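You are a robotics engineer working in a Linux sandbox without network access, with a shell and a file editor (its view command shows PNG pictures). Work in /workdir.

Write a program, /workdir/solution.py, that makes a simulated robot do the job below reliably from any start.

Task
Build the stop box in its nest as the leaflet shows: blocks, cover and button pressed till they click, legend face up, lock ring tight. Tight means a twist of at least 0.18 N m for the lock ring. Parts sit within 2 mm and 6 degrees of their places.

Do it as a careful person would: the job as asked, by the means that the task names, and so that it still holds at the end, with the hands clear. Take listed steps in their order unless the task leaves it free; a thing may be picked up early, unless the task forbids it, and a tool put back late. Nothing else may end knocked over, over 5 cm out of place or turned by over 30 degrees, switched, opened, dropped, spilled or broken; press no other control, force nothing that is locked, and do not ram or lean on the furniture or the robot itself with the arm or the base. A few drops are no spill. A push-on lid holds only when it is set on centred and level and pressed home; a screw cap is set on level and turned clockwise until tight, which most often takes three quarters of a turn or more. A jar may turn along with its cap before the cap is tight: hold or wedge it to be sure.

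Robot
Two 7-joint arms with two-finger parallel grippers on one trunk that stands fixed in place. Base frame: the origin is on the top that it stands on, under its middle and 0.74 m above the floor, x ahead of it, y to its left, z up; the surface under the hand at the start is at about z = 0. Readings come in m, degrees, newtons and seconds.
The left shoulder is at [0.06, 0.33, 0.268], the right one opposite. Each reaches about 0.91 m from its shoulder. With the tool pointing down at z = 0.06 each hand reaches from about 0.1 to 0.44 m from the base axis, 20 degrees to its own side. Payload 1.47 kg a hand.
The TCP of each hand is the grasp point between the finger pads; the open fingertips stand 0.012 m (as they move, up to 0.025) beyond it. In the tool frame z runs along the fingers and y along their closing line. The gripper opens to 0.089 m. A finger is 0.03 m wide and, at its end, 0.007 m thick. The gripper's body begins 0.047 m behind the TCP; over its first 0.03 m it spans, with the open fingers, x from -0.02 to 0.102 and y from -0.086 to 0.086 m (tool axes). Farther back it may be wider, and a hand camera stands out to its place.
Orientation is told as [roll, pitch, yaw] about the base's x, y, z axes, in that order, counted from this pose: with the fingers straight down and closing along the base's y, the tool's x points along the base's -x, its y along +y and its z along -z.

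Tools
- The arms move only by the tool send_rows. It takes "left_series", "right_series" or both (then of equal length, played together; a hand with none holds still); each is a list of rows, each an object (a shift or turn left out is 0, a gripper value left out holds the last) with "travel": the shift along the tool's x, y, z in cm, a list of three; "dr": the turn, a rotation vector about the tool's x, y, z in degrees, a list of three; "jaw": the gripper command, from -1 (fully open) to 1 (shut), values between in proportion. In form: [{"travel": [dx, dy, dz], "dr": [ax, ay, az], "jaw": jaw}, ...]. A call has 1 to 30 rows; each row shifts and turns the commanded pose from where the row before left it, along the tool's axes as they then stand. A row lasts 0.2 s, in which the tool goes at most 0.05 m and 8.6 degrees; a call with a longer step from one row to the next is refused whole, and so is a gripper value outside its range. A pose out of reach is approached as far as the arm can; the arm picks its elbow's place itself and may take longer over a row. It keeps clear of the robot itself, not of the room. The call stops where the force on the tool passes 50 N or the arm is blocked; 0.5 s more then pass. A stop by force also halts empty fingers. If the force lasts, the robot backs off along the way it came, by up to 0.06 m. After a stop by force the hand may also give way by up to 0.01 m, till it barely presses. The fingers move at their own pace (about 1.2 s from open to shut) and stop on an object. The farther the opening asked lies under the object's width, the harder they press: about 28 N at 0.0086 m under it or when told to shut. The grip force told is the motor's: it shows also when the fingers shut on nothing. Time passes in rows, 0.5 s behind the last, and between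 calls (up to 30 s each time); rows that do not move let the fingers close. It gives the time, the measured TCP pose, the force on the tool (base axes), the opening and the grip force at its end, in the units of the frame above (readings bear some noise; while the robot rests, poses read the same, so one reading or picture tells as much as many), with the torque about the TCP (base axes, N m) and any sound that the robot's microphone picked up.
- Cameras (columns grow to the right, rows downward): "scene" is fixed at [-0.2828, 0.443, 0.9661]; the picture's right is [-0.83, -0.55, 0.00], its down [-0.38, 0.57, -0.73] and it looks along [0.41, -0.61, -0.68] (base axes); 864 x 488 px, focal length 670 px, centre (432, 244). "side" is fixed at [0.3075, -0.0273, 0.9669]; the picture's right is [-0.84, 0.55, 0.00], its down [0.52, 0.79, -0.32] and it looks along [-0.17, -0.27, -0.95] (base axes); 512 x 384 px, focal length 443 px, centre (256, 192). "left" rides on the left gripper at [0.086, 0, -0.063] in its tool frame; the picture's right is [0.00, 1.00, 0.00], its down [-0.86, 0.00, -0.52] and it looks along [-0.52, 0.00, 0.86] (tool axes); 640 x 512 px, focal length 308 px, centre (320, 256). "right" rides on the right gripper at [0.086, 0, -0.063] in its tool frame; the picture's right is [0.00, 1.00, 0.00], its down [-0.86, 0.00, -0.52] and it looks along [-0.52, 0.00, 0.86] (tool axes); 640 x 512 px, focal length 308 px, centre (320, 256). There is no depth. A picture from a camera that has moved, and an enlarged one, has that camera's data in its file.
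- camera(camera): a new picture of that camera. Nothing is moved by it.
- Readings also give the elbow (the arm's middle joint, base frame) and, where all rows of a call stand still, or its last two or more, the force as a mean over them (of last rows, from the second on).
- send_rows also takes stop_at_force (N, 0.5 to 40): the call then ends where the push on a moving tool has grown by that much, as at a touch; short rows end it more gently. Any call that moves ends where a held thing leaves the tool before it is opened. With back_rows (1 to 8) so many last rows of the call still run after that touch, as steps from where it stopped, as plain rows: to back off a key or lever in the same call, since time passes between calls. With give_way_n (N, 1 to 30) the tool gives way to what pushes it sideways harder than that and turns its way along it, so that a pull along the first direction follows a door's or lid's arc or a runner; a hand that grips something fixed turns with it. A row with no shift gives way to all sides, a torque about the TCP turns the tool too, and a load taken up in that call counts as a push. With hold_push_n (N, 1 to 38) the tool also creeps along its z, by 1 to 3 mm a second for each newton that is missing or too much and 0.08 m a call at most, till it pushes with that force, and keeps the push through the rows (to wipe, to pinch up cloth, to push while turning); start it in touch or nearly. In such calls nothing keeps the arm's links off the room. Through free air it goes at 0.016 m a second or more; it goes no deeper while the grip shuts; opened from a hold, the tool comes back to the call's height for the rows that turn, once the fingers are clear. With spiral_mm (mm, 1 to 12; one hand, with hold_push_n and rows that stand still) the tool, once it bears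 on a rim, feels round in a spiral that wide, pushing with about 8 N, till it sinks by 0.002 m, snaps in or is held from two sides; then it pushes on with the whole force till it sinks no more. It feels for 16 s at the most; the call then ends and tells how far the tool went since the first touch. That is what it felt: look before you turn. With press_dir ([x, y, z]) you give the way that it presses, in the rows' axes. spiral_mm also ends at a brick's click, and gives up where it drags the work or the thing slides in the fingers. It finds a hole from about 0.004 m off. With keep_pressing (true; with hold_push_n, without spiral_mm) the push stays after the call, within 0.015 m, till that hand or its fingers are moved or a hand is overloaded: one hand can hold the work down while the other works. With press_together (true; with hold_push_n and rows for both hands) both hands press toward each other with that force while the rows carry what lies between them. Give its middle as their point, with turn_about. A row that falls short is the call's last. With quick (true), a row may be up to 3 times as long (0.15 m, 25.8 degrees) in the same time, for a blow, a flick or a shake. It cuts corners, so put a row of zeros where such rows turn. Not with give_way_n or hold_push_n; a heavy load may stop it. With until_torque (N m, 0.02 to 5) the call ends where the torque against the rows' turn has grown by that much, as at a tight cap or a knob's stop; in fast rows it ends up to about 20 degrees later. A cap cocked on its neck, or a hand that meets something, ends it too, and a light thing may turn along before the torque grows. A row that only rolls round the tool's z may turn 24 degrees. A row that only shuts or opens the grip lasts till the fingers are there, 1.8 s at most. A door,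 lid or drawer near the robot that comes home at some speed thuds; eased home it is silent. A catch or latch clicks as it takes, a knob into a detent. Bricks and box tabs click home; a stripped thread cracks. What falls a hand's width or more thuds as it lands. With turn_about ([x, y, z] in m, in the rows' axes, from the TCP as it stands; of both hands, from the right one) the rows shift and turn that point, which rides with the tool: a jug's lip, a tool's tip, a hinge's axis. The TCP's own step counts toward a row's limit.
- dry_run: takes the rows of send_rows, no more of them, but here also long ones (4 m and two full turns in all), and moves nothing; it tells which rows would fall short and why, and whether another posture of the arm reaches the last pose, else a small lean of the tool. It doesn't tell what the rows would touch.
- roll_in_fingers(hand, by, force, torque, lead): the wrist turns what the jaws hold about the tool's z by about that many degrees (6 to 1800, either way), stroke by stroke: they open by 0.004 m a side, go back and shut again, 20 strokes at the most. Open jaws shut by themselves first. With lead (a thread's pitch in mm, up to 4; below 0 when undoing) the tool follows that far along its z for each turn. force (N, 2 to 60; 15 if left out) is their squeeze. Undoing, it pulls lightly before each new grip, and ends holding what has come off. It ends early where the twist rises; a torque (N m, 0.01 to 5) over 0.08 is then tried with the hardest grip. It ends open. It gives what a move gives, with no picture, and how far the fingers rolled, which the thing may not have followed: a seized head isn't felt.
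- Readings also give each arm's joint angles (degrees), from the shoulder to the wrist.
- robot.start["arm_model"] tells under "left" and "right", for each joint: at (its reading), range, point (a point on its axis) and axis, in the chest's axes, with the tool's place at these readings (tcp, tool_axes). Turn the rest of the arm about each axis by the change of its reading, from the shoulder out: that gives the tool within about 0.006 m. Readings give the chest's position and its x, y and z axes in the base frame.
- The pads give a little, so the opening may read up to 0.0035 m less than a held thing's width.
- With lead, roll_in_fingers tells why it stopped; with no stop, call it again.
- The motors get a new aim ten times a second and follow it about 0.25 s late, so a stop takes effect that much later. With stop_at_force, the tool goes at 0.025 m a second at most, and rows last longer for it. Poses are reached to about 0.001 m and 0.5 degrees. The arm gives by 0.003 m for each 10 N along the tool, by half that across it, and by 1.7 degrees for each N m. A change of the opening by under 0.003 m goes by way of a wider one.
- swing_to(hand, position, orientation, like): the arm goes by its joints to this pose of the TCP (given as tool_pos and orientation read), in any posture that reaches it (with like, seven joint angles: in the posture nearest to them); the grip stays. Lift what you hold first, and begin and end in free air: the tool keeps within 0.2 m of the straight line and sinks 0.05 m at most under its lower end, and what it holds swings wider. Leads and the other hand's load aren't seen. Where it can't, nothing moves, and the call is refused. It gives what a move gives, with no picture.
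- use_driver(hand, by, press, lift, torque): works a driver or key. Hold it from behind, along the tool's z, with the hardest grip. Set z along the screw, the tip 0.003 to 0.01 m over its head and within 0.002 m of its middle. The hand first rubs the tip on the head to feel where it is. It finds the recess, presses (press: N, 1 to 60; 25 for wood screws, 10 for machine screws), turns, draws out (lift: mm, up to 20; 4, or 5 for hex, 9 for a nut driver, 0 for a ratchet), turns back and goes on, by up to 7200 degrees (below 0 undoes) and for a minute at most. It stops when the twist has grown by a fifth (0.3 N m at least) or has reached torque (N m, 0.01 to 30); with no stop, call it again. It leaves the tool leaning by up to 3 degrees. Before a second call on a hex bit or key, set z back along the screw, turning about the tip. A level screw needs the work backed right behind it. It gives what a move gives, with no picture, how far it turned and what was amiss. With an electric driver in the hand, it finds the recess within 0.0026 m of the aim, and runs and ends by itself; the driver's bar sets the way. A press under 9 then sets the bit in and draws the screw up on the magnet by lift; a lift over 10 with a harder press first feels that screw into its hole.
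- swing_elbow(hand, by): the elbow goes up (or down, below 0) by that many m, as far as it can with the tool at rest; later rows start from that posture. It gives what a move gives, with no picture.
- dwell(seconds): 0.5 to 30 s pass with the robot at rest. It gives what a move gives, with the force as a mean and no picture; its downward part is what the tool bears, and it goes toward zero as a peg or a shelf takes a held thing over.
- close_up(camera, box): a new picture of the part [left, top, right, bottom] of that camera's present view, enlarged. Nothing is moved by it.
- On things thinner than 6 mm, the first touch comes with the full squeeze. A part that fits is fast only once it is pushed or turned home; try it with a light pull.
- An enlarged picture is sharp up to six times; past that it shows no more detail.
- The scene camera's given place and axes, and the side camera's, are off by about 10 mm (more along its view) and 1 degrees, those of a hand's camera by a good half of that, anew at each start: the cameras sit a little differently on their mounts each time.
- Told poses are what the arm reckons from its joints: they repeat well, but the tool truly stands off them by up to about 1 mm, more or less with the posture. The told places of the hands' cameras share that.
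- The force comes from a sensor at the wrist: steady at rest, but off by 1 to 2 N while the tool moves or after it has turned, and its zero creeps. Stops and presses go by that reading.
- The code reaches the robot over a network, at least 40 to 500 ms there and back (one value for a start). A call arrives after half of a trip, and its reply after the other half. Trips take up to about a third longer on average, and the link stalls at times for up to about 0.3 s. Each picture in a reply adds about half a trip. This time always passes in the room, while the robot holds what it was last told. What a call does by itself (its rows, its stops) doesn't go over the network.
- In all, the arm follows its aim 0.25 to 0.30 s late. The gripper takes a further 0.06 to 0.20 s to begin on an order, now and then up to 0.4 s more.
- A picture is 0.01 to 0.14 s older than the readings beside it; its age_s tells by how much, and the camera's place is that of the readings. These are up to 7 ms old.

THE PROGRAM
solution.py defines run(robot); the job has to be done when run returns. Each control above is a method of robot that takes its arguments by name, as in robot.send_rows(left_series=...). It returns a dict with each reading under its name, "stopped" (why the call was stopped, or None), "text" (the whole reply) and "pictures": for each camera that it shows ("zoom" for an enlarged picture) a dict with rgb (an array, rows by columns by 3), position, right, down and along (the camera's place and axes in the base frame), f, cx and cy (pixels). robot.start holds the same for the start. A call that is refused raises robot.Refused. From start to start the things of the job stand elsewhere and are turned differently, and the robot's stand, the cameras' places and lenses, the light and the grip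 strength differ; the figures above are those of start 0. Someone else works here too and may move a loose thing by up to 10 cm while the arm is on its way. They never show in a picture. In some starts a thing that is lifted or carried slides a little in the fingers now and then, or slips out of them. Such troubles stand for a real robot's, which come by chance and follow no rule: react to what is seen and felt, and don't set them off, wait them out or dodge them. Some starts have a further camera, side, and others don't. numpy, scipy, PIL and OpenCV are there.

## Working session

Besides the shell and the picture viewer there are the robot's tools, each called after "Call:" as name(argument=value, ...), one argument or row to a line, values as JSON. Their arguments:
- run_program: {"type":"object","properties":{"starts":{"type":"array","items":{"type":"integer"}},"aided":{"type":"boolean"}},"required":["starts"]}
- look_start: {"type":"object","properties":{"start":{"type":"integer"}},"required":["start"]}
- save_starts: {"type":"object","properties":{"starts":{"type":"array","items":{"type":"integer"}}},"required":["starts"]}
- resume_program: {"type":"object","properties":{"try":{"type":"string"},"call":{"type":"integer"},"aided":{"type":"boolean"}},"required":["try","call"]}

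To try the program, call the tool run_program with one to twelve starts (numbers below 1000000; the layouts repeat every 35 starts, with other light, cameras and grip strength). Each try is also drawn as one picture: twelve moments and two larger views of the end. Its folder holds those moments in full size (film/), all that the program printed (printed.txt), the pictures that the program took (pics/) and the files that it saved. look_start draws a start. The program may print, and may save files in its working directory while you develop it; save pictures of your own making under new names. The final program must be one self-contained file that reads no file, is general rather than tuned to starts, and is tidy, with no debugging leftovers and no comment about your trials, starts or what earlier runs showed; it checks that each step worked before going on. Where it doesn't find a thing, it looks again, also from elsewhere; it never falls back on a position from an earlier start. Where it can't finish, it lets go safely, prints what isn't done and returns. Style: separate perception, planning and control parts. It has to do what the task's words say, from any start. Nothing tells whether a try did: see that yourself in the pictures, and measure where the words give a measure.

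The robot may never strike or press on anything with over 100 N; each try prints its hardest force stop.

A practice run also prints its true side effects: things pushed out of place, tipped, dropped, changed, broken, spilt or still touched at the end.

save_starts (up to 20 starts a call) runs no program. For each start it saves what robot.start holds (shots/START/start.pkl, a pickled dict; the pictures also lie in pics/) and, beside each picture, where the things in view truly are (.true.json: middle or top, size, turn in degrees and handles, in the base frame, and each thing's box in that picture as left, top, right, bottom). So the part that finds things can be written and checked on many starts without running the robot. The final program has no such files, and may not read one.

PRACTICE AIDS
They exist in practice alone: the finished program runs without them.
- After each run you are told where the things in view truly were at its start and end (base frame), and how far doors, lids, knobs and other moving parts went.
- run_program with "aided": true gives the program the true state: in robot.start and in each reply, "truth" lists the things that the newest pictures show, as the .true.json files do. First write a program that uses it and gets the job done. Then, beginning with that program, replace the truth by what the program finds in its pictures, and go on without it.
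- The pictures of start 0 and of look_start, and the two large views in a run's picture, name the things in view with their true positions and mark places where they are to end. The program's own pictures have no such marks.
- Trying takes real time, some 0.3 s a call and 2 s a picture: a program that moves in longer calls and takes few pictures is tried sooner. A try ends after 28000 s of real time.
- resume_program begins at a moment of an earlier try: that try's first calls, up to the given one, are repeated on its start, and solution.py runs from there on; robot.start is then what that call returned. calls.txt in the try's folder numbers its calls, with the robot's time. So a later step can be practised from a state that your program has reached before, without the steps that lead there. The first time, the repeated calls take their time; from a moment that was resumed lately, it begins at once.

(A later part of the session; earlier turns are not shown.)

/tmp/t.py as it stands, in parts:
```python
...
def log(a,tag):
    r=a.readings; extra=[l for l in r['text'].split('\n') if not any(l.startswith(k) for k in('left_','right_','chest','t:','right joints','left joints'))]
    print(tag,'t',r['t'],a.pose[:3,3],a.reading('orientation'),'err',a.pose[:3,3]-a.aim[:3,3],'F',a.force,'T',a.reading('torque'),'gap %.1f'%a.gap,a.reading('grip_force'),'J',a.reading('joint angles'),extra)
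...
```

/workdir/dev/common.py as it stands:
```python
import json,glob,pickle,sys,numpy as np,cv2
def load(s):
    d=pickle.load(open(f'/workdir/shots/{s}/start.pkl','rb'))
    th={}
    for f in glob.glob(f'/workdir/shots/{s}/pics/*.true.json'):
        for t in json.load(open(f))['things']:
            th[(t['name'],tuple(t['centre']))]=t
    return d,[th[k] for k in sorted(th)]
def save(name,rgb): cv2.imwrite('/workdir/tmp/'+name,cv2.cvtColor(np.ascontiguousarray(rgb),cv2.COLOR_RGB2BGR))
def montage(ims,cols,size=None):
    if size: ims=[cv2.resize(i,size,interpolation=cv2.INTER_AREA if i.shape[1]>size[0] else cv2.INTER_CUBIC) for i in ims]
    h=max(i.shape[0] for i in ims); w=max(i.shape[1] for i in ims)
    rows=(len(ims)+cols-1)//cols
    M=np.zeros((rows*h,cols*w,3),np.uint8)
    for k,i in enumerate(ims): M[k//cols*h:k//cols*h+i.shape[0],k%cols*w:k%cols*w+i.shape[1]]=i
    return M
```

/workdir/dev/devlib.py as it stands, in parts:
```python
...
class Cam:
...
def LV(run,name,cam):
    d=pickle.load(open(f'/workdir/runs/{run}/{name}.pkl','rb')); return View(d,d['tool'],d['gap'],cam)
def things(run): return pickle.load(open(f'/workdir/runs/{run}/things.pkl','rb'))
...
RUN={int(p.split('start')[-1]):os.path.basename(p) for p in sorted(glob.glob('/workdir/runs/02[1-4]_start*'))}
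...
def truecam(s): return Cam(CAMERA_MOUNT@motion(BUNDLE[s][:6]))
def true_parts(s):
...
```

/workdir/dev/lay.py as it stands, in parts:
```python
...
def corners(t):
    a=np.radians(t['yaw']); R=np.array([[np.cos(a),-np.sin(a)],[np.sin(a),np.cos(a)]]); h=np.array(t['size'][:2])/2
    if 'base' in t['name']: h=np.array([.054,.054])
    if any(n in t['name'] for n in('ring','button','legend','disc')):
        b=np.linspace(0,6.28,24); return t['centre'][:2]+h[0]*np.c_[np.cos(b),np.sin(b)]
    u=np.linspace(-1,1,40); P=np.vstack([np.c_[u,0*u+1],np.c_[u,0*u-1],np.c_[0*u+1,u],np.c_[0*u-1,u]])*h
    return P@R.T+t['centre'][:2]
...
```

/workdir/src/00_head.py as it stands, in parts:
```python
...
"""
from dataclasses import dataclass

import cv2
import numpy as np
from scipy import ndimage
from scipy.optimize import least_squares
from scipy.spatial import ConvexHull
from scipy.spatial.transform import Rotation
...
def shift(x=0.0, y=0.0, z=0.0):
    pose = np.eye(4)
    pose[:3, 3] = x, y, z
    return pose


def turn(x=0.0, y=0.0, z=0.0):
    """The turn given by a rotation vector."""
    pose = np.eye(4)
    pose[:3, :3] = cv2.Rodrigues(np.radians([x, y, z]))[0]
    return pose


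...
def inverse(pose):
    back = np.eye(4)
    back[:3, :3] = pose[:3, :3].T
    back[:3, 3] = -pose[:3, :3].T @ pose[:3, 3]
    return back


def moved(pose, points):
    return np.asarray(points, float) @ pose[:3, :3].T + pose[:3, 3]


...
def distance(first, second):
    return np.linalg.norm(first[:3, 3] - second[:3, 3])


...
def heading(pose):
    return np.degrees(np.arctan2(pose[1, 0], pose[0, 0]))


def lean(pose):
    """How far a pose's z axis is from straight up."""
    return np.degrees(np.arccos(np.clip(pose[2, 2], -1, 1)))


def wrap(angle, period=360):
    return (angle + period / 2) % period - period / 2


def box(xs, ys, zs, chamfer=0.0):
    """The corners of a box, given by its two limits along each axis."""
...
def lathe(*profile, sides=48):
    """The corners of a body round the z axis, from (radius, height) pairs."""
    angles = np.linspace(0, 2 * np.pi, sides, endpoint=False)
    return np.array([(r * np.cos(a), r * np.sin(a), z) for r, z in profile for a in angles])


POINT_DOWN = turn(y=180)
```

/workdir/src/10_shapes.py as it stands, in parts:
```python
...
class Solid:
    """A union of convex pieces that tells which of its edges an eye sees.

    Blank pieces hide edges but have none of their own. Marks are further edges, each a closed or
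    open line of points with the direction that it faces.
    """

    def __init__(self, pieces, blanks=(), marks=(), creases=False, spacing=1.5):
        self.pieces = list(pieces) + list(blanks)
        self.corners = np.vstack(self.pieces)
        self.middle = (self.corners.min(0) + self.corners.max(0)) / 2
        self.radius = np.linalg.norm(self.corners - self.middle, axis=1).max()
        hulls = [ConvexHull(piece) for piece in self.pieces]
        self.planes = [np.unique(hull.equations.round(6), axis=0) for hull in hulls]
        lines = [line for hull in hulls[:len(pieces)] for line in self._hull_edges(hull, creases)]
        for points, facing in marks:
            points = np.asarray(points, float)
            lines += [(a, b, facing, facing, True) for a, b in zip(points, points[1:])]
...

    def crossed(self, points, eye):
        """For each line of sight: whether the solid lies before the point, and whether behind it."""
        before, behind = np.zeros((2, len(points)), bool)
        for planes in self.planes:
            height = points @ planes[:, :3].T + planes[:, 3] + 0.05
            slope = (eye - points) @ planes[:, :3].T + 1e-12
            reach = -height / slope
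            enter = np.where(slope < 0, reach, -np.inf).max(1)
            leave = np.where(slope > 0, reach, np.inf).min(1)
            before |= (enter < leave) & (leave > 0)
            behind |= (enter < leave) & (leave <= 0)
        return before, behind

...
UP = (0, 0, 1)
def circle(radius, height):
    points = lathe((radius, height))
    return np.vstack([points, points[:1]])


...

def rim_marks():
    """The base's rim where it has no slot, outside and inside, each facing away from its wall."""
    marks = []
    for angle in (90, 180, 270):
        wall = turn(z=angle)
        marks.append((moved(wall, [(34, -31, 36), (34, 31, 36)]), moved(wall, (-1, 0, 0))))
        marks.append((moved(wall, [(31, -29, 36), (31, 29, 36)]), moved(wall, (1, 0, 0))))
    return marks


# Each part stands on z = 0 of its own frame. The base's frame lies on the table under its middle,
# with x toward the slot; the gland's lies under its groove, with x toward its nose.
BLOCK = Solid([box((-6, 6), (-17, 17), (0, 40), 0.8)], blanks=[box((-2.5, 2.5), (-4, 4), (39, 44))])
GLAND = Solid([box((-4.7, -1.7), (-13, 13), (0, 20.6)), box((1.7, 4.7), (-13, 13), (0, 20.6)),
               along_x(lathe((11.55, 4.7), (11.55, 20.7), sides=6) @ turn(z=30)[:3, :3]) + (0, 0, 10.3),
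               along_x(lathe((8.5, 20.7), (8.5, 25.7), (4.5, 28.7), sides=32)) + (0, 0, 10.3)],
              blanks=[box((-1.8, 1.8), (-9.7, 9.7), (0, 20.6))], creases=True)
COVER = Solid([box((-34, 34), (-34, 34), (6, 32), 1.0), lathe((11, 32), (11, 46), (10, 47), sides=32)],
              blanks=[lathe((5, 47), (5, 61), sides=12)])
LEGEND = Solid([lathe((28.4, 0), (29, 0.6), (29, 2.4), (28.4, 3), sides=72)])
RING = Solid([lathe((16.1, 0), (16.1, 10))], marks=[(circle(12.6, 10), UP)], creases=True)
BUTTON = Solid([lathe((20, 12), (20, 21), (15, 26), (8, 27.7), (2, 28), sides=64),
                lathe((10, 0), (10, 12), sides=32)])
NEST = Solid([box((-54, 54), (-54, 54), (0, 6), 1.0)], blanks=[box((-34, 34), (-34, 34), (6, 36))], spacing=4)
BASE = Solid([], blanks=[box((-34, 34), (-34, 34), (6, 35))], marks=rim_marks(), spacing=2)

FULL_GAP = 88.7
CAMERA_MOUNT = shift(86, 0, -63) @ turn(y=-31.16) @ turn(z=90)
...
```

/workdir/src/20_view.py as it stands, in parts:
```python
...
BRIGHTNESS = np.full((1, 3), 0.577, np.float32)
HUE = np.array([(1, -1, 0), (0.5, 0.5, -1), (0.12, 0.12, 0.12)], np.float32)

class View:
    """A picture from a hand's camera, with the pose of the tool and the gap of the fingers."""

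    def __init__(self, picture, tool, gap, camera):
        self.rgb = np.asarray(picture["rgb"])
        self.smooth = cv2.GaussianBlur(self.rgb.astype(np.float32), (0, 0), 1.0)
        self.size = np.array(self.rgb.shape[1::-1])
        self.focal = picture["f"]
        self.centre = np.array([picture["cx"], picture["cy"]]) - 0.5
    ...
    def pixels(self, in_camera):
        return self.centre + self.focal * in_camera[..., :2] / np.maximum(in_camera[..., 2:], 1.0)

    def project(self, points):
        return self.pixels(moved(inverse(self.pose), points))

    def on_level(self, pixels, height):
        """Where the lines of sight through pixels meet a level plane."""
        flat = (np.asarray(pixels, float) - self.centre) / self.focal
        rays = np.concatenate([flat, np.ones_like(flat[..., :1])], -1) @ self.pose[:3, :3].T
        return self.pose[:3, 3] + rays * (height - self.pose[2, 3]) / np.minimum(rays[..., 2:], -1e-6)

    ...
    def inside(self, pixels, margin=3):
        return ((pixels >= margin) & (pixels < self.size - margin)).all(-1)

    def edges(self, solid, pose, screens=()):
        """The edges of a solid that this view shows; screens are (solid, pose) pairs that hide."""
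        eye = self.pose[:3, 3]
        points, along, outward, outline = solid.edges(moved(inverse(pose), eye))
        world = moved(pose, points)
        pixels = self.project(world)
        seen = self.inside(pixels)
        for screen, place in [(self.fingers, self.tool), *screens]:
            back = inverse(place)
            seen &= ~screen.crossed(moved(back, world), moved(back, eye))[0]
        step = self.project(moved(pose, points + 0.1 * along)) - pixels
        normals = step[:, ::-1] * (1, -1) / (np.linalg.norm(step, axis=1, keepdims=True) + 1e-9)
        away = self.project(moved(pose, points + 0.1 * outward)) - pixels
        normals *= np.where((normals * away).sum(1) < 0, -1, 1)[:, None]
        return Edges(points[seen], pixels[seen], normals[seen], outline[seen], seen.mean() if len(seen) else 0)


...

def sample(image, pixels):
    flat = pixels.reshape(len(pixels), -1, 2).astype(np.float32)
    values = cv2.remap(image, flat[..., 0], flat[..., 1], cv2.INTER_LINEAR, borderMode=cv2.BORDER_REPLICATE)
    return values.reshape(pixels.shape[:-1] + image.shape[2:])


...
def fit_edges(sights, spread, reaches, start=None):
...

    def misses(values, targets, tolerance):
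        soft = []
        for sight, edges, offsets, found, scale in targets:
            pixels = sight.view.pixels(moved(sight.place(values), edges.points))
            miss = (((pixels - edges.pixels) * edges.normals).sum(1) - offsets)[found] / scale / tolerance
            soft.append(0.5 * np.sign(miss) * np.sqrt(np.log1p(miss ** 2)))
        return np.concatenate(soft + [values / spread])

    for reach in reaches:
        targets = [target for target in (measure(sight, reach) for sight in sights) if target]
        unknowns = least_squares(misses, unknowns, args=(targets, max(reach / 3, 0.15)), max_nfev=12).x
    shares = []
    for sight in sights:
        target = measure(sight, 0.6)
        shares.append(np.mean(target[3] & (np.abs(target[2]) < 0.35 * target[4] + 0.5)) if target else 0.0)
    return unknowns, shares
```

View /workdir/tmp/o.png

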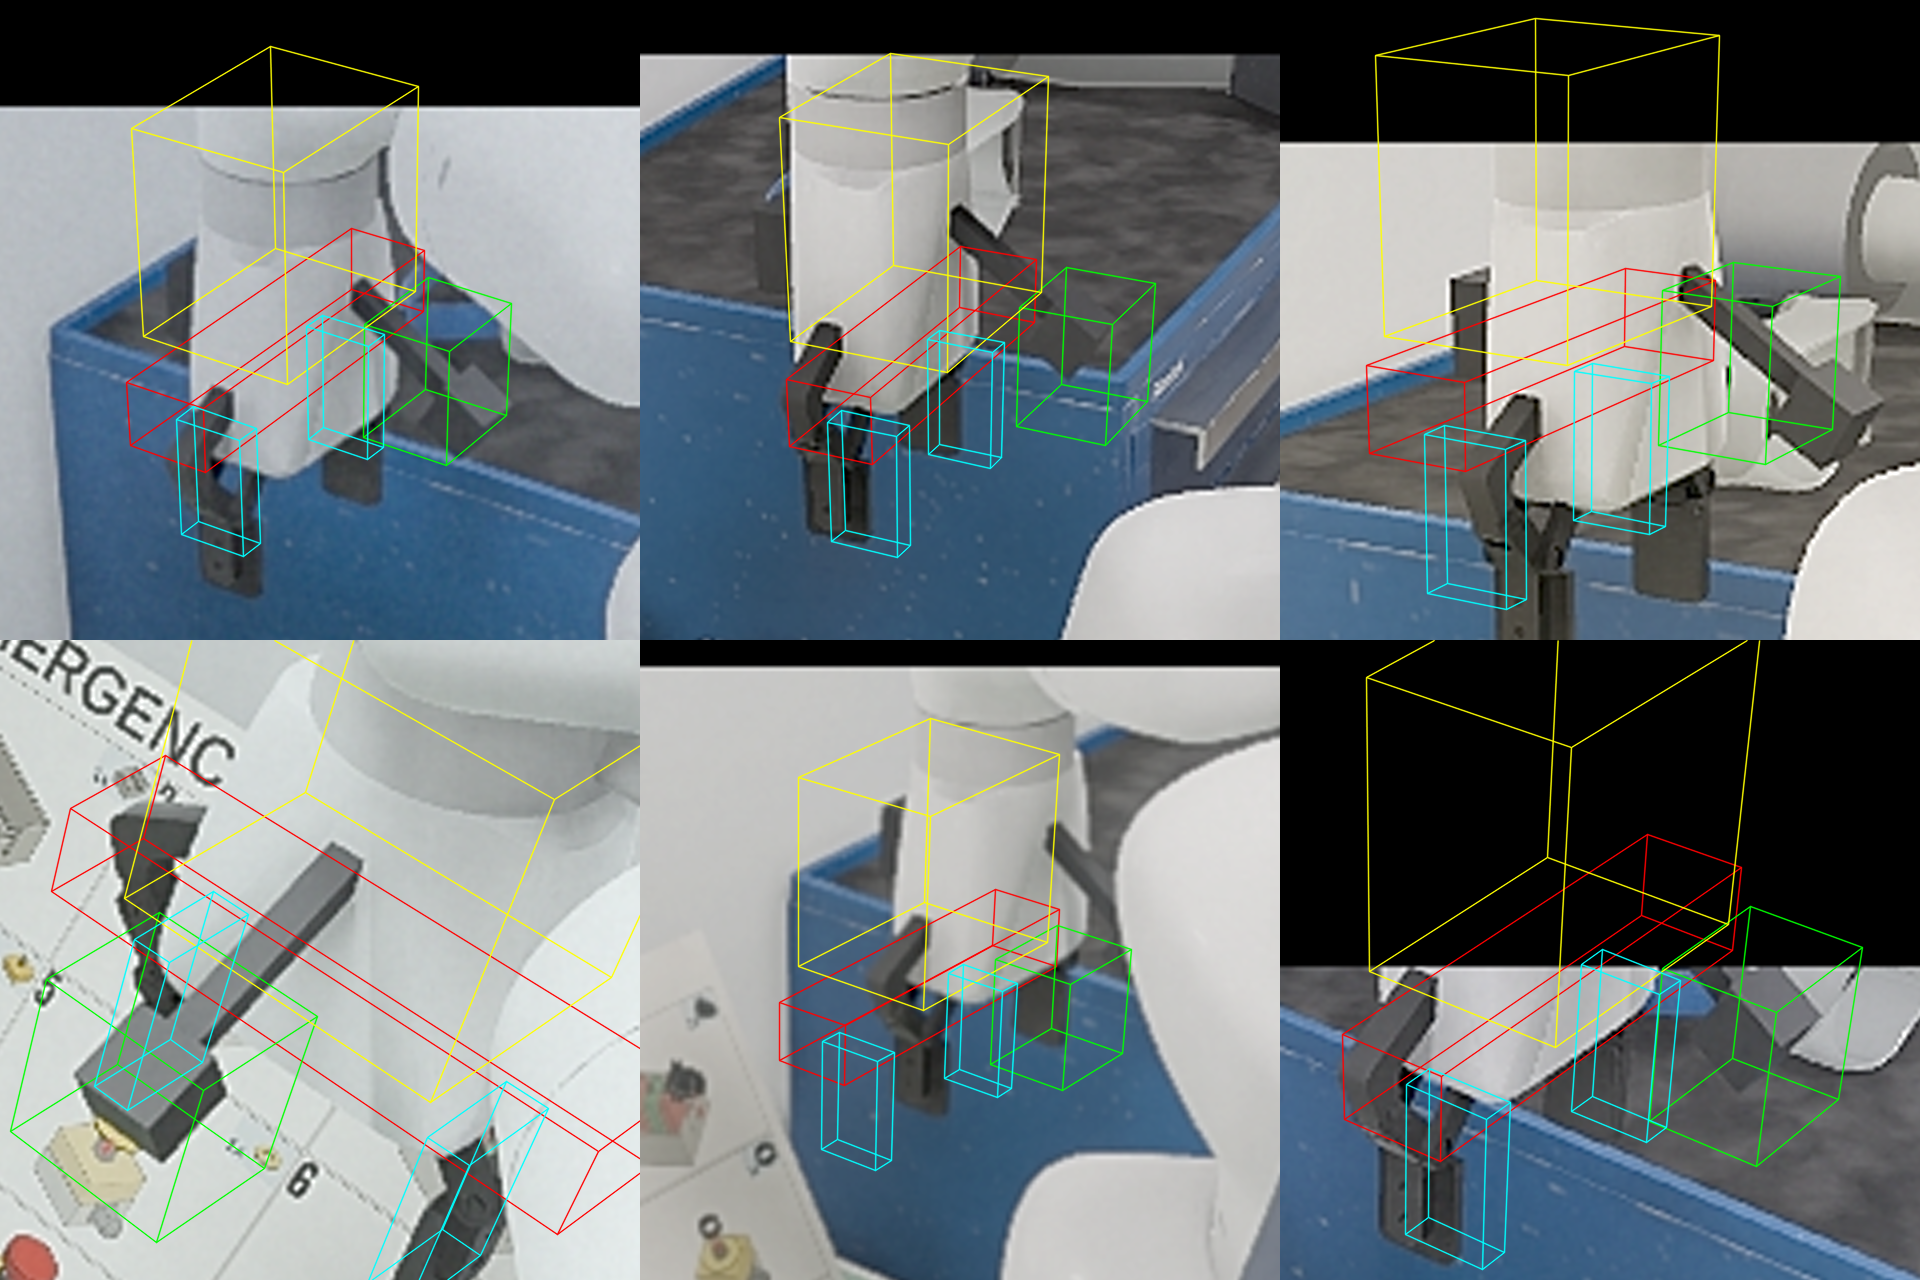

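```bash
cd /workdir/dev; cat > h2.py <<'E'
from devlib import *
def wire(im,f,C,col):
    u=f(C)
    for i in range(8):
        for b in (1,2,4):
            if not i&b: cv2.line(im,tuple(np.round(u[i]).astype(int)),tuple(np.round(u[i|b]).astype(int)),col,1,cv2.LINE_AA)
ims=[]
for s,n in ((23,'s3'),(23,'s5'),(23,'s4'),(27,'s3'),(31,'s5'),(14,'s4')):
    v=LV(RUN[s],n,truecam(s))
    c=v.project([(20,0,60)])[0]; o=np.round(c-70).astype(int)
    M=np.float32([[4,0,-4*o[0]],[0,4,-4*o[1]]]); im=cv2.warpAffine(np.clip((v.rgb/255.)**.7*255,0,255).astype(np.uint8),M,(560,560),flags=cv2.INTER_CUBIC)
    f=lambda C:(v.project(C)-o)*4
    wire(im,f,box((-60,85),(-30,30),(95,125)),(255,0,0))
    for z in (0,50): cv2.polylines(im,[np.round(f(circle(45,z))).astype(np.int32)],False,(255,255,0),1,cv2.LINE_AA)
    ims.append(im[::-1,::-1])
save('o.png',montage(ims,3))
for s in sorted(RUN):
    for n,S,T in true_parts(s):
        r=np.hypot(T[0,3]-60,T[1,3]+330); p=np.hypot(*T[:2,3])
        if r<160 or p<150 or r>620: print(s,n,T[:2,3].round(),round(heading(T)),'r',round(r),'pole',round(p),'left r',round(np.hypot(T[0,3]-60,T[1,3]-330)))
E
python3 h2.py
```

```text
0 button [ 166. -233.] 140 r 144 pole 286 left r 573
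1 green block [ 203. -336.] -154 r 143 pole 393 left r 681
3 gland [412. 235.] -121 r 666 pole 475 left r 365
4 red block [ 212. -321.] -15 r 152 pole 385 left r 669
5 button [ 194. -246.] 24 r 158 pole 313 left r 591
6 green block [ 187. -250.] 130 r 150 pole 312 left r 594
10 button [ 137. -207.] 74 r 145 pole 248 left r 542
11 red block [ 164. -340.] 5 r 104 pole 377 left r 678
13 cover [ 216. -340.] 14 r 156 pole 403 left r 688
13 red block [ 171. -247.] -128 r 139 pole 300 left r 588
14 cover [ 188. -303.] -10 r 131 pole 357 left r 646
14 button [125. -51.] 151 r 286 pole 135 left r 387
14 red block [103. 107.] 16 r 439 pole 149 left r 227
14 green block [  83. -172.] 64 r 160 pole 191 left r 503
15 red block [277. 271.] -37 r 639 pole 388 left r 225
16 button [  62. -200.] 73 r 130 pole 209 left r 530
17 cover [ 182. -293.] -154 r 127 pole 345 left r 635
18 gland [ 193. -297.] 9 r 137 pole 354 left r 641
18 ring [ 206. -371.] 134 r 152 pole 424 left r 716
19 red block [ 172. -370.] -8 r 119 pole 408 left r 709
20 gland [ 183. -367.] -138 r 128 pole 410 left r 708
21 green block [128. -63.] 173 r 276 pole 143 left r 399
23 red block [108. -19.] -9 r 315 pole 110 left r 352
25 cover [ 212. -294.] -63 r 156 pole 362 left r 642
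27 green block [103.   5.] 18 r 338 pole 103 left r 328
28 red block [ 187. -281.] -172 r 136 pole 338 left r 624
28 red block [ 164. -213.] -88 r 157 pole 269 left r 553
30 button [ 164. -247.] 138 r 133 pole 296 left r 586
31 cover [  96. -211.] -41 r 124 pole 232 left r 542
31 button [ 187. -354.] 144 r 129 pole 400 left r 696
31 green block [ 54. 136.] 77 r 466 pole 146 left r 194
32 gland [ 190. -296.] -58 r 134 pole 351 left r 639
33 ring [ 196. -293.] -33 r 141 pole 353 left r 638
33 green block [ 123. -239.] -2 r 111 pole 269 left r 572
34 green block [ 183. -335.] 94 r 123 pole 382 left r 676
```

View /workdir/tmp/o.png

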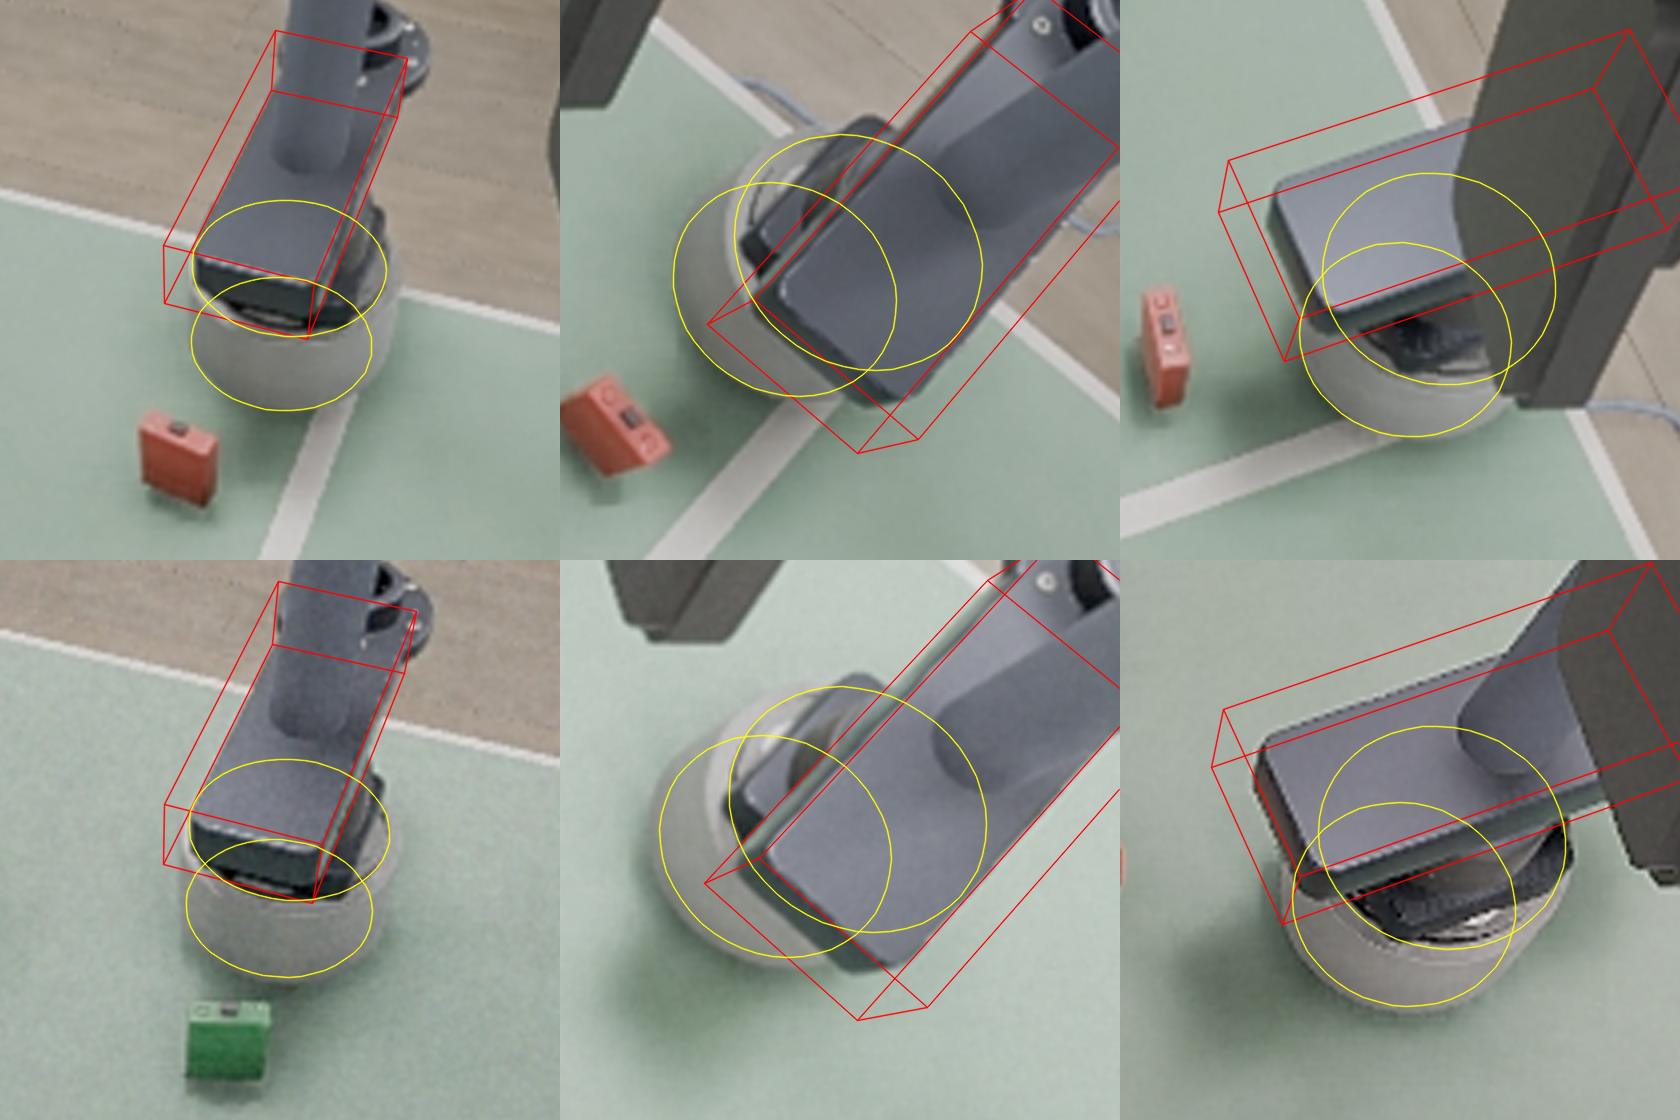

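```bash
cd /workdir; python3 - <<'E'
import re
p='src/00_head.py'; s=open(p).read()
s=s.replace('from dataclasses import dataclass\n','from dataclasses import dataclass\nfrom functools import cached_property\n')
s=s.replace('from scipy.optimize import least_squares\n','')
s=s.replace('POINT_DOWN = turn(y=180)\n','''def at_height(pose, height):
    return shift(z=height - pose[2, 3]) @ pose


POINT_DOWN = turn(y=180)


def hand_at(x, y, z, side, tilt=0.0):
    """The tool pointing down with its camera toward side; a tilt leans the wrist the camera's way."""
    return shift(x, y, z) @ turn(z=side) @ turn(y=tilt) @ turn(z=180) @ POINT_DOWN

''')
open(p,'w').write(s)

p='src/10_shapes.py'; s=open(p).read()
s=s.replace('''    open line of points with the direction that it faces.
    """

    def __init__(self, pieces, blanks=(), marks=(), creases=False, spacing=1.5):
        self.pieces = list(pieces) + list(blanks)
''','''    open line of points with the direction that it faces. A bore is given by its two rims.
    """

    def __init__(self, pieces, blanks=(), marks=(), bore=(), creases=False, spacing=1.5):
        self.pieces = list(pieces) + list(blanks)
        self.bore = bore
''')
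s=s.replace('''    def crossed(self, points, eye):''','''    @cached_property
    def cloud(self):
        """Points that fill the solid."""
        low, high = self.corners.min(0), self.corners.max(0)
        grid = np.mgrid[tuple(slice(a + 0.1, b - 0.1, 1j * (2 + (b - a) // 5)) for a, b in zip(low, high))]
        grid = grid.reshape(3, -1).T
        within = np.any([(grid @ planes[:, :3].T + planes[:, 3]).max(1) < 0 for planes in self.planes], axis=0)
        return np.vstack([grid[within], self.corners])

    def crossed(self, points, eye):''')
a=s.index('def rim_marks'); b=s.index('# Each part stands')
s=s[:a]+'''def rim_marks():
    """The edges of the base's rim: the inner ones, and the outer ones as seen from across the base."""
    marks = []
    for wall in (turn(z=angle) for angle in (0, 90, 180, 270)):
        for ends in ((-28, -13), (13, 28)):
            marks.append((moved(wall, [(31.15, y, 36) for y in ends]), UP))
            marks.append((moved(wall, [(34.15, y, 36) for y in ends]), moved(wall, (-0.93, 0, -0.37))))
    return marks


def slot_marks():
    """The sides of the slot, on both faces of its wall and across the rim."""
    marks = []
    for y in (-10, 10):
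        marks += [([(31, y, 20), (31, y, 35)], (-1, 0, 0)), ([(34, y, 20), (34, y, 35)], (1, 0, 0)),
                  ([(31, y, 36), (34, y, 36)], UP)]
    return marks


'''+s[b:]
s=s.replace("LEGEND = Solid([lathe((28.4, 0), (29, 0.6), (29, 2.4), (28.4, 3), sides=72)])","LEGEND = Solid([lathe((28.4, 0), (29, 0.6), (29, 2.4), (28.4, 3), sides=72)],\n               bore=(circle(11.3, 0), circle(11.3, 3)))")
s=s.replace("RING = Solid([lathe((16.1, 0), (16.1, 10))], marks=[(circle(12.6, 10), UP)], creases=True)","RING = Solid([lathe((16.1, 0), (16.1, 10))], marks=[(circle(12.6, 10), UP)],\n             bore=(circle(11.5, 0), circle(11.5, 10)), creases=True)")
a=s.index('NEST = Solid'); b=s.index('FULL_GAP')
s=s[:a]+'''NEST = Solid([box((-55.35, 55.35), (-55.35, 55.35), (0, 6))],
             blanks=[box((-35, 35), (-35, 35), (6, 36)), box((-40, 40), (-40, 40), (6, 16))], spacing=3)
RIM = Solid([], blanks=[box((-30, 30), (-30, 30), (6, 7))], marks=rim_marks(), spacing=2)
SLOT = Solid([], blanks=[box((-30, 30), (-30, 30), (6, 7))], marks=slot_marks(), spacing=1)

'''+s[b:]
open(p,'w').write(s)

p='src/20_view.py'; s=open(p).read()
s=s.replace('''class View:''','''TABLE, RED, GREEN, YELLOW, DARK, PALE, OTHER, HIDDEN = range(8)


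def colour_classes(picture):
    """Names each pixel's colour. Colours are taken relative to the green table, which undoes any cast."""
    red, bright, blue = np.moveaxis(np.log(picture + 8), 2, 0)
    red, blue = red - bright, blue - bright
    counts, reds, blues = np.histogram2d(red[::3, ::3].ravel(), blue[::3, ::3].ravel(), (26, 50),
                                         ((-0.35, -0.09), (-0.45, 0.05)))
    row, column = np.unravel_index(ndimage.gaussian_filter(counts, 2).argmax(), counts.shape)
    red, blue = red - reds[row:row + 2].mean(), blue - blues[column:column + 2].mean()
    table = np.hypot(red, blue) < 0.1
    bright = bright - (np.median(bright[table]) if table.any() else bright.mean())
    grey = np.hypot(red - 0.15, blue - 0.12) < 0.11
    tests = {RED: red > 0.42, GREEN: (red + blue < -0.17) & (blue < -0.04),
             YELLOW: (red > 0.14) & (blue < 0.03) & (blue < 0.5 * bright - 0.03),
             DARK: (bright < -0.45) & (np.abs(red - blue) < 0.15), TABLE: table, PALE: grey & (bright > 0.1)}
    return np.select([*tests.values(), grey], [*tests, DARK], OTHER).astype(np.uint8)


class View:''')
s=s.replace('''    def edges(self, solid, pose, screens=()):''','''    @cached_property
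    def colours(self):
        colours = colour_classes(self.smooth)
        colours[grown(self.silhouette(self.fingers, self.tool), 12)] = HIDDEN
        return colours

    def silhouette(self, solid, pose, corner=(0, 0), size=None):
        """The pixels that a solid covers, in the whole picture or in a window of it."""
        place = inverse(self.pose) @ pose

        def filled(points):
            mask = np.zeros((self.size if size is None else size)[::-1], np.uint8)
            outline = cv2.convexHull(np.round((self.pixels(moved(place, points)) - corner) * 16).astype(np.int32))
            return cv2.fillConvexPoly(mask, outline, 1, cv2.LINE_8, 4) > 0

        mask = np.any([filled(piece) for piece in solid.pieces], axis=0)
        return mask & ~np.all([filled(rim) for rim in solid.bore], axis=0) if solid.bore else mask

    def edges(self, solid, pose, screens=()):''')
s=s.replace('''def sample(image, pixels):''','''def grown(mask, pixels):
    disc = cv2.getStructuringElement(cv2.MORPH_ELLIPSE, (2 * int(pixels) + 1,) * 2)
    return cv2.dilate(mask.astype(np.uint8), disc) > 0


def sample(image, pixels):''')
a=s.index('    def misses(values')
s=s[:a]+'''    for reach in reaches:
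        slopes, misses = [np.zeros((0, len(spread)))], [np.zeros(0)]
        for sight, edges, offsets, found, scale in filter(None, (measure(sight, reach) for sight in sights)):
            tolerance = max(reach * scale / 3, 0.12 * scale, 0.5)
            nudged = [sight.view.pixels(moved(sight.place(unknowns + nudge), edges.points)) - edges.pixels
                      for nudge in 0.01 * np.eye(len(spread))]
            slopes.append((nudged * edges.normals).sum(2).T[found] / 0.01 / tolerance)
            misses.append(offsets[found] / tolerance)
        slopes, misses, step = np.vstack(slopes), np.concatenate(misses), np.zeros(len(spread))
        for _ in range(15):
            weighted = slopes.T * 0.25 / (1 + (misses - slopes @ step) ** 2)
            step = np.linalg.solve(weighted @ slopes + np.diag(spread ** -2.0),
                                   weighted @ misses - unknowns / spread ** 2)
        unknowns = unknowns + step
    shares = []
    for sight in sights:
        target = measure(sight, 0.6)
        shares.append(np.mean(target[3] & (np.abs(target[2]) < 0.35 * target[4] + 0.5)) if target else 0.0)
    return unknowns, shares


'''
open(p,'w').write(s)
E
cat > src/25_kinds.py <<'E'
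# ======================================================================================
# The things of the job
# ======================================================================================

@dataclass(eq=False)
class Kind:
    """A kind of thing: how it looks, and how it may lie on the table."""
    name: str
    solid: Solid
    colours: tuple
    channels: np.ndarray
    period: float  # the least turn about its z axis that leaves it the same; 0 for a round one
    rests: tuple = (np.eye(4),)


@dataclass(eq=False)
class Thing:
    kind: Kind
    pose: np.ndarray

    @property
    def middle(self):
        return moved(self.pose, self.kind.solid.middle)


KINDS = {kind.name: kind for kind in (
    Kind("nest", NEST, (DARK, PALE), HUE, 90),
    Kind("red block", BLOCK, (RED,), HUE, 180),
    Kind("green block", BLOCK, (GREEN,), HUE, 180),
    Kind("gland", GLAND, (DARK,), BRIGHTNESS, 360),
    Kind("cover", COVER, (YELLOW,), HUE, 90),
    Kind("legend", LEGEND, (YELLOW,), HUE, 0, (shift(z=16), np.eye(4))),
    Kind("ring", RING, (DARK,), BRIGHTNESS, 0),
    Kind("button", BUTTON, (RED,), HUE, 0))}


E
cat > src/30_find.py <<'E'
# ======================================================================================
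# Perception: finding things by their colour and outline
# ======================================================================================

def overlap(view, kind, pose):
    """How well a thing's silhouette agrees with the patch of its colour, from 0 to 1; None if hidden."""
    middle = moved(pose, kind.solid.middle)
    scale, pixel = view.scale(middle), view.project(middle)
    if not view.inside(pixel):
        return None
    half = int(1.3 * scale * kind.solid.radius) + 8
    corner = pixel.astype(int) - half
    colours = cv2.warpAffine(view.colours, np.c_[np.eye(2), -corner], (2 * half, 2 * half),
                             flags=cv2.INTER_NEAREST, borderValue=HIDDEN)
    shape = view.silhouette(kind.solid, pose, corner, colours.shape)
    seen, own = shape & (colours != HIDDEN), np.any([colours == colour for colour in kind.colours], axis=0)
    if seen.sum() < 0.7 * shape.sum():
        return None
    return (own & seen).sum() / (seen | own & grown(shape, 2 + 4 * scale)).sum()


def match(views, kind, pose):
    """The mean overlap in the views that show the place, the worst one left out where there are many."""
    overlaps = sorted(share for share in (overlap(view, kind, pose) for view in views) if share is not None)
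    return np.mean(overlaps[len(overlaps) > 2:]) if overlaps else 0.0


def patches(view, kind):
    """The middles of the patches of a kind's colour that have a fitting size and lie on the table."""
    count, patch, boxes, middles = cv2.connectedComponentsWithStats(np.isin(view.colours, kind.colours).view(np.uint8))
    for index in np.flatnonzero(boxes[1:, 4] > 25) + 1:
        across = 2 * kind.solid.radius * view.scale(view.on_level(middles[index], 10))
        if 0.3 < boxes[index, 2:4].max() / across < 1.5:
            left, top, width, height = boxes[index, :4]
            window = np.s_[max(top - 8, 0):top + height + 8, max(left - 8, 0):left + width + 8]
            own = patch[window] == index
            if np.mean(view.colours[window][grown(own, 7) & ~grown(own, 3)] == TABLE) > 0.3:
                yield middles[index]


def settle(views, kind, pose):
    """Turns and shifts a thing on the table to where it matches the views best."""
    def altered(x, y, angle):
        middle = moved(pose, kind.solid.middle)
        return shift(*middle + (x, y, 0)) @ turn(z=angle) @ shift(*-middle) @ pose

    period = kind.period if lean(pose) < 1 or lean(pose) > 179 else 360
    best, pose = max(((match(views, kind, altered(0, 0, angle)), altered(0, 0, angle))
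                      for angle in np.arange(0, period or 1, 15)), key=lambda pair: pair[0])
    for step in (4, 2, 1):
        steps = step * np.diag([1, 1, 3])[:3 if period else 2]
        for _ in range(6):
            score, nearby = max(((match(views, kind, altered(*move)), altered(*move)) for move in (*steps, *-steps)),
                                key=lambda pair: pair[0])
            if score <= best:
                break
            best, pose = score, nearby
    return best, pose


def find_things(views, wanted, known=()):
    """The best matches for a list of kinds, each at a place of its own, away from the known things."""
    candidates = []
    for kind in dict.fromkeys(wanted):
        for rest in kind.rests:
            tried, middle = [], moved(rest, kind.solid.middle)
            for view in views:
                for pixel in patches(view, kind):
                    place = view.on_level(pixel, middle[2])
                    pose = shift(*place - middle) @ rest
                    if all(np.linalg.norm(place - other) > 12 for other in tried) and match(views, kind, pose) > 0.15:
                        tried.append(place)
                        candidates.append((*settle(views, kind, pose), kind))
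    found, missing = [], list(wanted)
    for score, pose, kind in sorted(candidates, key=lambda candidate: -candidate[0]):
        thing = Thing(kind, pose)
        if score > 0.55 and kind in missing and all(np.linalg.norm((thing.middle - other.middle)[:2]) > 22
                                                    for other in (*known, *found)):
            thing.score = score
            found.append(thing)
            missing.remove(kind)
    return found


E
cd dev; cat > f1.py <<'E'
from devlib import *
from multiprocessing import Pool
import time
NAMES=('s2','s3','s5','s0','s4')
WANT=[KINDS[n] for n in ('red block','red block','green block','gland','cover','legend','ring','button')]
def one(s):
    t=time.time(); tp=true_parts(s); out=[]
    vs=[LV(RUN[s],n,Cam()) for n in NAMES[:3]]
    f=find_things(vs,[KINDS['nest']])
    vs=[LV(RUN[s],n,truecam(s)) for n in NAMES]
    f+=find_things(vs,WANT,f)
    for name,S,T in tp:
        c=[(distance(x.pose,T),x) for x in f if x.kind.name==name]
        if not c: out.append((name,99,0,0)); continue
        d,x=min(c,key=lambda c:c[0]); out.append((name,d,wrap(heading(x.pose)-heading(T),x.kind.period) if x.kind.period else 0,x.score))
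    return s,out,time.time()-t
if __name__=='__main__':
    R=Pool(2).map(one,sorted(RUN)); D={}
    for s,out,t in R:
        for n,d,a,sc in out:
            D.setdefault(n,[]).append((d,abs(a),sc))
            if d>(16 if n=='nest' else 4) or abs(a)>10 or sc<.65: print(s,n,round(d,1),round(a,1),round(sc,2))
    for n,v in D.items(): v=np.array(v); print(n,np.median(v,0),v.max(0),v.min(0))
    print(np.mean([r[2] for r in R]))
E
export OMP_NUM_THREADS=1; time python3 f1.py
```

```text
0 ring 2.1 0 0.61
1 cover 99 0 0
2 gland 19.0 169.0 0.78
2 cover 10.9 -1.0 0.73
2 ring 2.2 0 0.64
3 gland 21.9 -164.0 0.69
3 cover 3.6 0.0 0.57
3 ring 2.3 0 0.56
3 button 5.6 0 0.85
4 cover 3.5 0.0 0.62
4 ring 1.2 0 0.61
6 cover 3.0 0.0 0.64
6 button 4.6 0 0.9
7 cover 99 0 0
7 ring 3.1 0 0.61
7 button 5.0 0 0.91
8 gland 399.7 103.0 0.74
8 ring 410.3 0 0.58
9 cover 99 0 0
9 ring 0.9 0 0.65
9 red block 4.3 -4.0 0.78
10 gland 7.7 3.0 0.81
10 legend 99 0 0
10 cover 6.5 -1.0 0.64
10 ring 99 0 0
10 button 8.2 0 0.8
10 green block 411.2 4.0 0.82
10 red block 8.2 11.0 0.71
11 cover 99 0 0
11 ring 2.5 0 0.58
12 gland 15.4 -153.0 0.75
12 ring 6.1 0 0.64
13 cover 99 0 0
14 cover 99 0 0
14 ring 2.4 0 0.62
15 ring 2.4 0 0.64
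17 gland 14.7 154.0 0.69
17 cover 99 0 0
17 ring 1.1 0 0.63
18 gland 70.2 -24.0 0.69
18 cover 99 0 0
18 ring 99 0 0
20 gland 202.2 75.0 0.73
20 legend 6.6 0 0.83
20 cover 6.1 1.0 0.59
20 ring 205.8 0 0.55
20 button 6.7 0 0.95
20 red block 6.6 4.0 0.85
20 green block 6.1 0.0 0.81
20 red block 6.9 1.0 0.86
21 gland 21.5 159.0 0.76
21 button 4.5 0 0.91
21 red block 4.9 -6.0 0.81
23 cover 4.2 -1.0 0.67
23 ring 99 0 0
23 red block 6.0 3.0 0.81
24 gland 20.7 -178.0 0.73
24 cover 99 0 0
24 ring 3.0 0 0.62
24 button 4.4 0 0.9
25 gland 20.3 153.0 0.73
25 cover 99 0 0
25 ring 5.0 0 0.61
26 gland 17.4 -153.0 0.72
26 cover 9.3 2.0 0.68
26 ring 0.9 0 0.64
27 cover 2.4 2.0 0.63
27 ring 1.1 0 0.6
27 red block 0.3 12.0 0.82
28 gland 18.3 156.0 0.78
30 cover 6.7 0.0 0.68
30 ring 5.9 0 0.63
30 button 4.3 0 0.91
31 gland 17.0 157.0 0.68
31 cover 4.7 -1.0 0.64
31 ring 2.6 0 0.57
31 red block 1.9 0.0 0.65
32 gland 12.5 97.0 0.71
32 cover 8.1 1.0 0.7
32 ring 0.8 0 0.59
33 cover 99 0 0
33 ring 3.2 0 0.65
34 cover 99 0 0
34 ring 0.9 0 0.6
34 green block 4.5 -16.0 0.79
gland [3.17 5.   0.8 ] [399.68 178.     0.87] [0.57 0.   0.68]
legend [1.44 0.   0.87] [99.    0.    0.92] [0.34 0.   0.  ]
cover [6.06 0.   0.64] [99.   2.   0.8] [0.47 0.   0.  ]
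ring [2.34 0.   0.63] [410.34   0.     0.73] [0.02 0.   0.  ]
button [1.82 0.   0.94] [8.16 0.   0.97] [0.17 0.   0.8 ]
red block [1.72 2.   0.83] [ 8.24 12.    0.9 ] [0.27 0.   0.65]
green block [1.7  3.   0.83] [411.15  16.     0.92] [0.13 0.   0.74]
nest [5.3  0.   0.92] [12.99  0.    0.97] [0.64 0.   0.84]
2.7874242510114398
real	0m54.514s
user	1m37.099s
sys	0m0.427s
```

```bash
cd /workdir/dev; cat >> devlib.py <<'E'
PAL=np.array([(150,200,170),(255,0,0),(0,120,0),(255,220,0),(30,30,90),(255,255,255),(150,100,60),(0,0,0)],np.uint8)
def crop(v,pt,half=45,size=200,labels=True,items=()):
    c=v.project(np.array(pt,float)); o=c-half; k=size/(2*half)
    M=np.array([[k,0,-k*o[0]],[0,k,-k*o[1]]])
    im=cv2.warpAffine(v.rgb,M,(size,size),flags=cv2.INTER_CUBIC)
    for S,T in items:
        for u in v.edges(S,T).pixels: cv2.circle(im,tuple(np.round((u-o)*k*16).astype(int)),12,(255,0,255),-1,cv2.LINE_AA,4)
    if not labels: return im[::-1,::-1]
    return np.vstack([im[::-1,::-1],cv2.warpAffine(PAL[v.colours],M,(size,size),flags=cv2.INTER_NEAREST)[::-1,::-1]])
E
cat > f2.py <<'E'
from devlib import *
import sys
ims=[]
for spec in sys.argv[1:]:
    s,name=spec.split(':'); s=int(s)
    for n,S,T in true_parts(s):
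        if n.startswith(name):
            for vn in ('s2','s5','s0'):
                v=LV(RUN[s],vn,truecam(s)); ims.append(crop(v,moved(T,S.middle),S.radius*.9+8,200,True,[(S,T)]))
save('o.png',montage(ims,9))
E
python3 f2.py 1:cover 7:cover 14:cover 18:ring 8:ring 3:ring 2:gland 24:gland 18:gland
```

```text
(no output)
```

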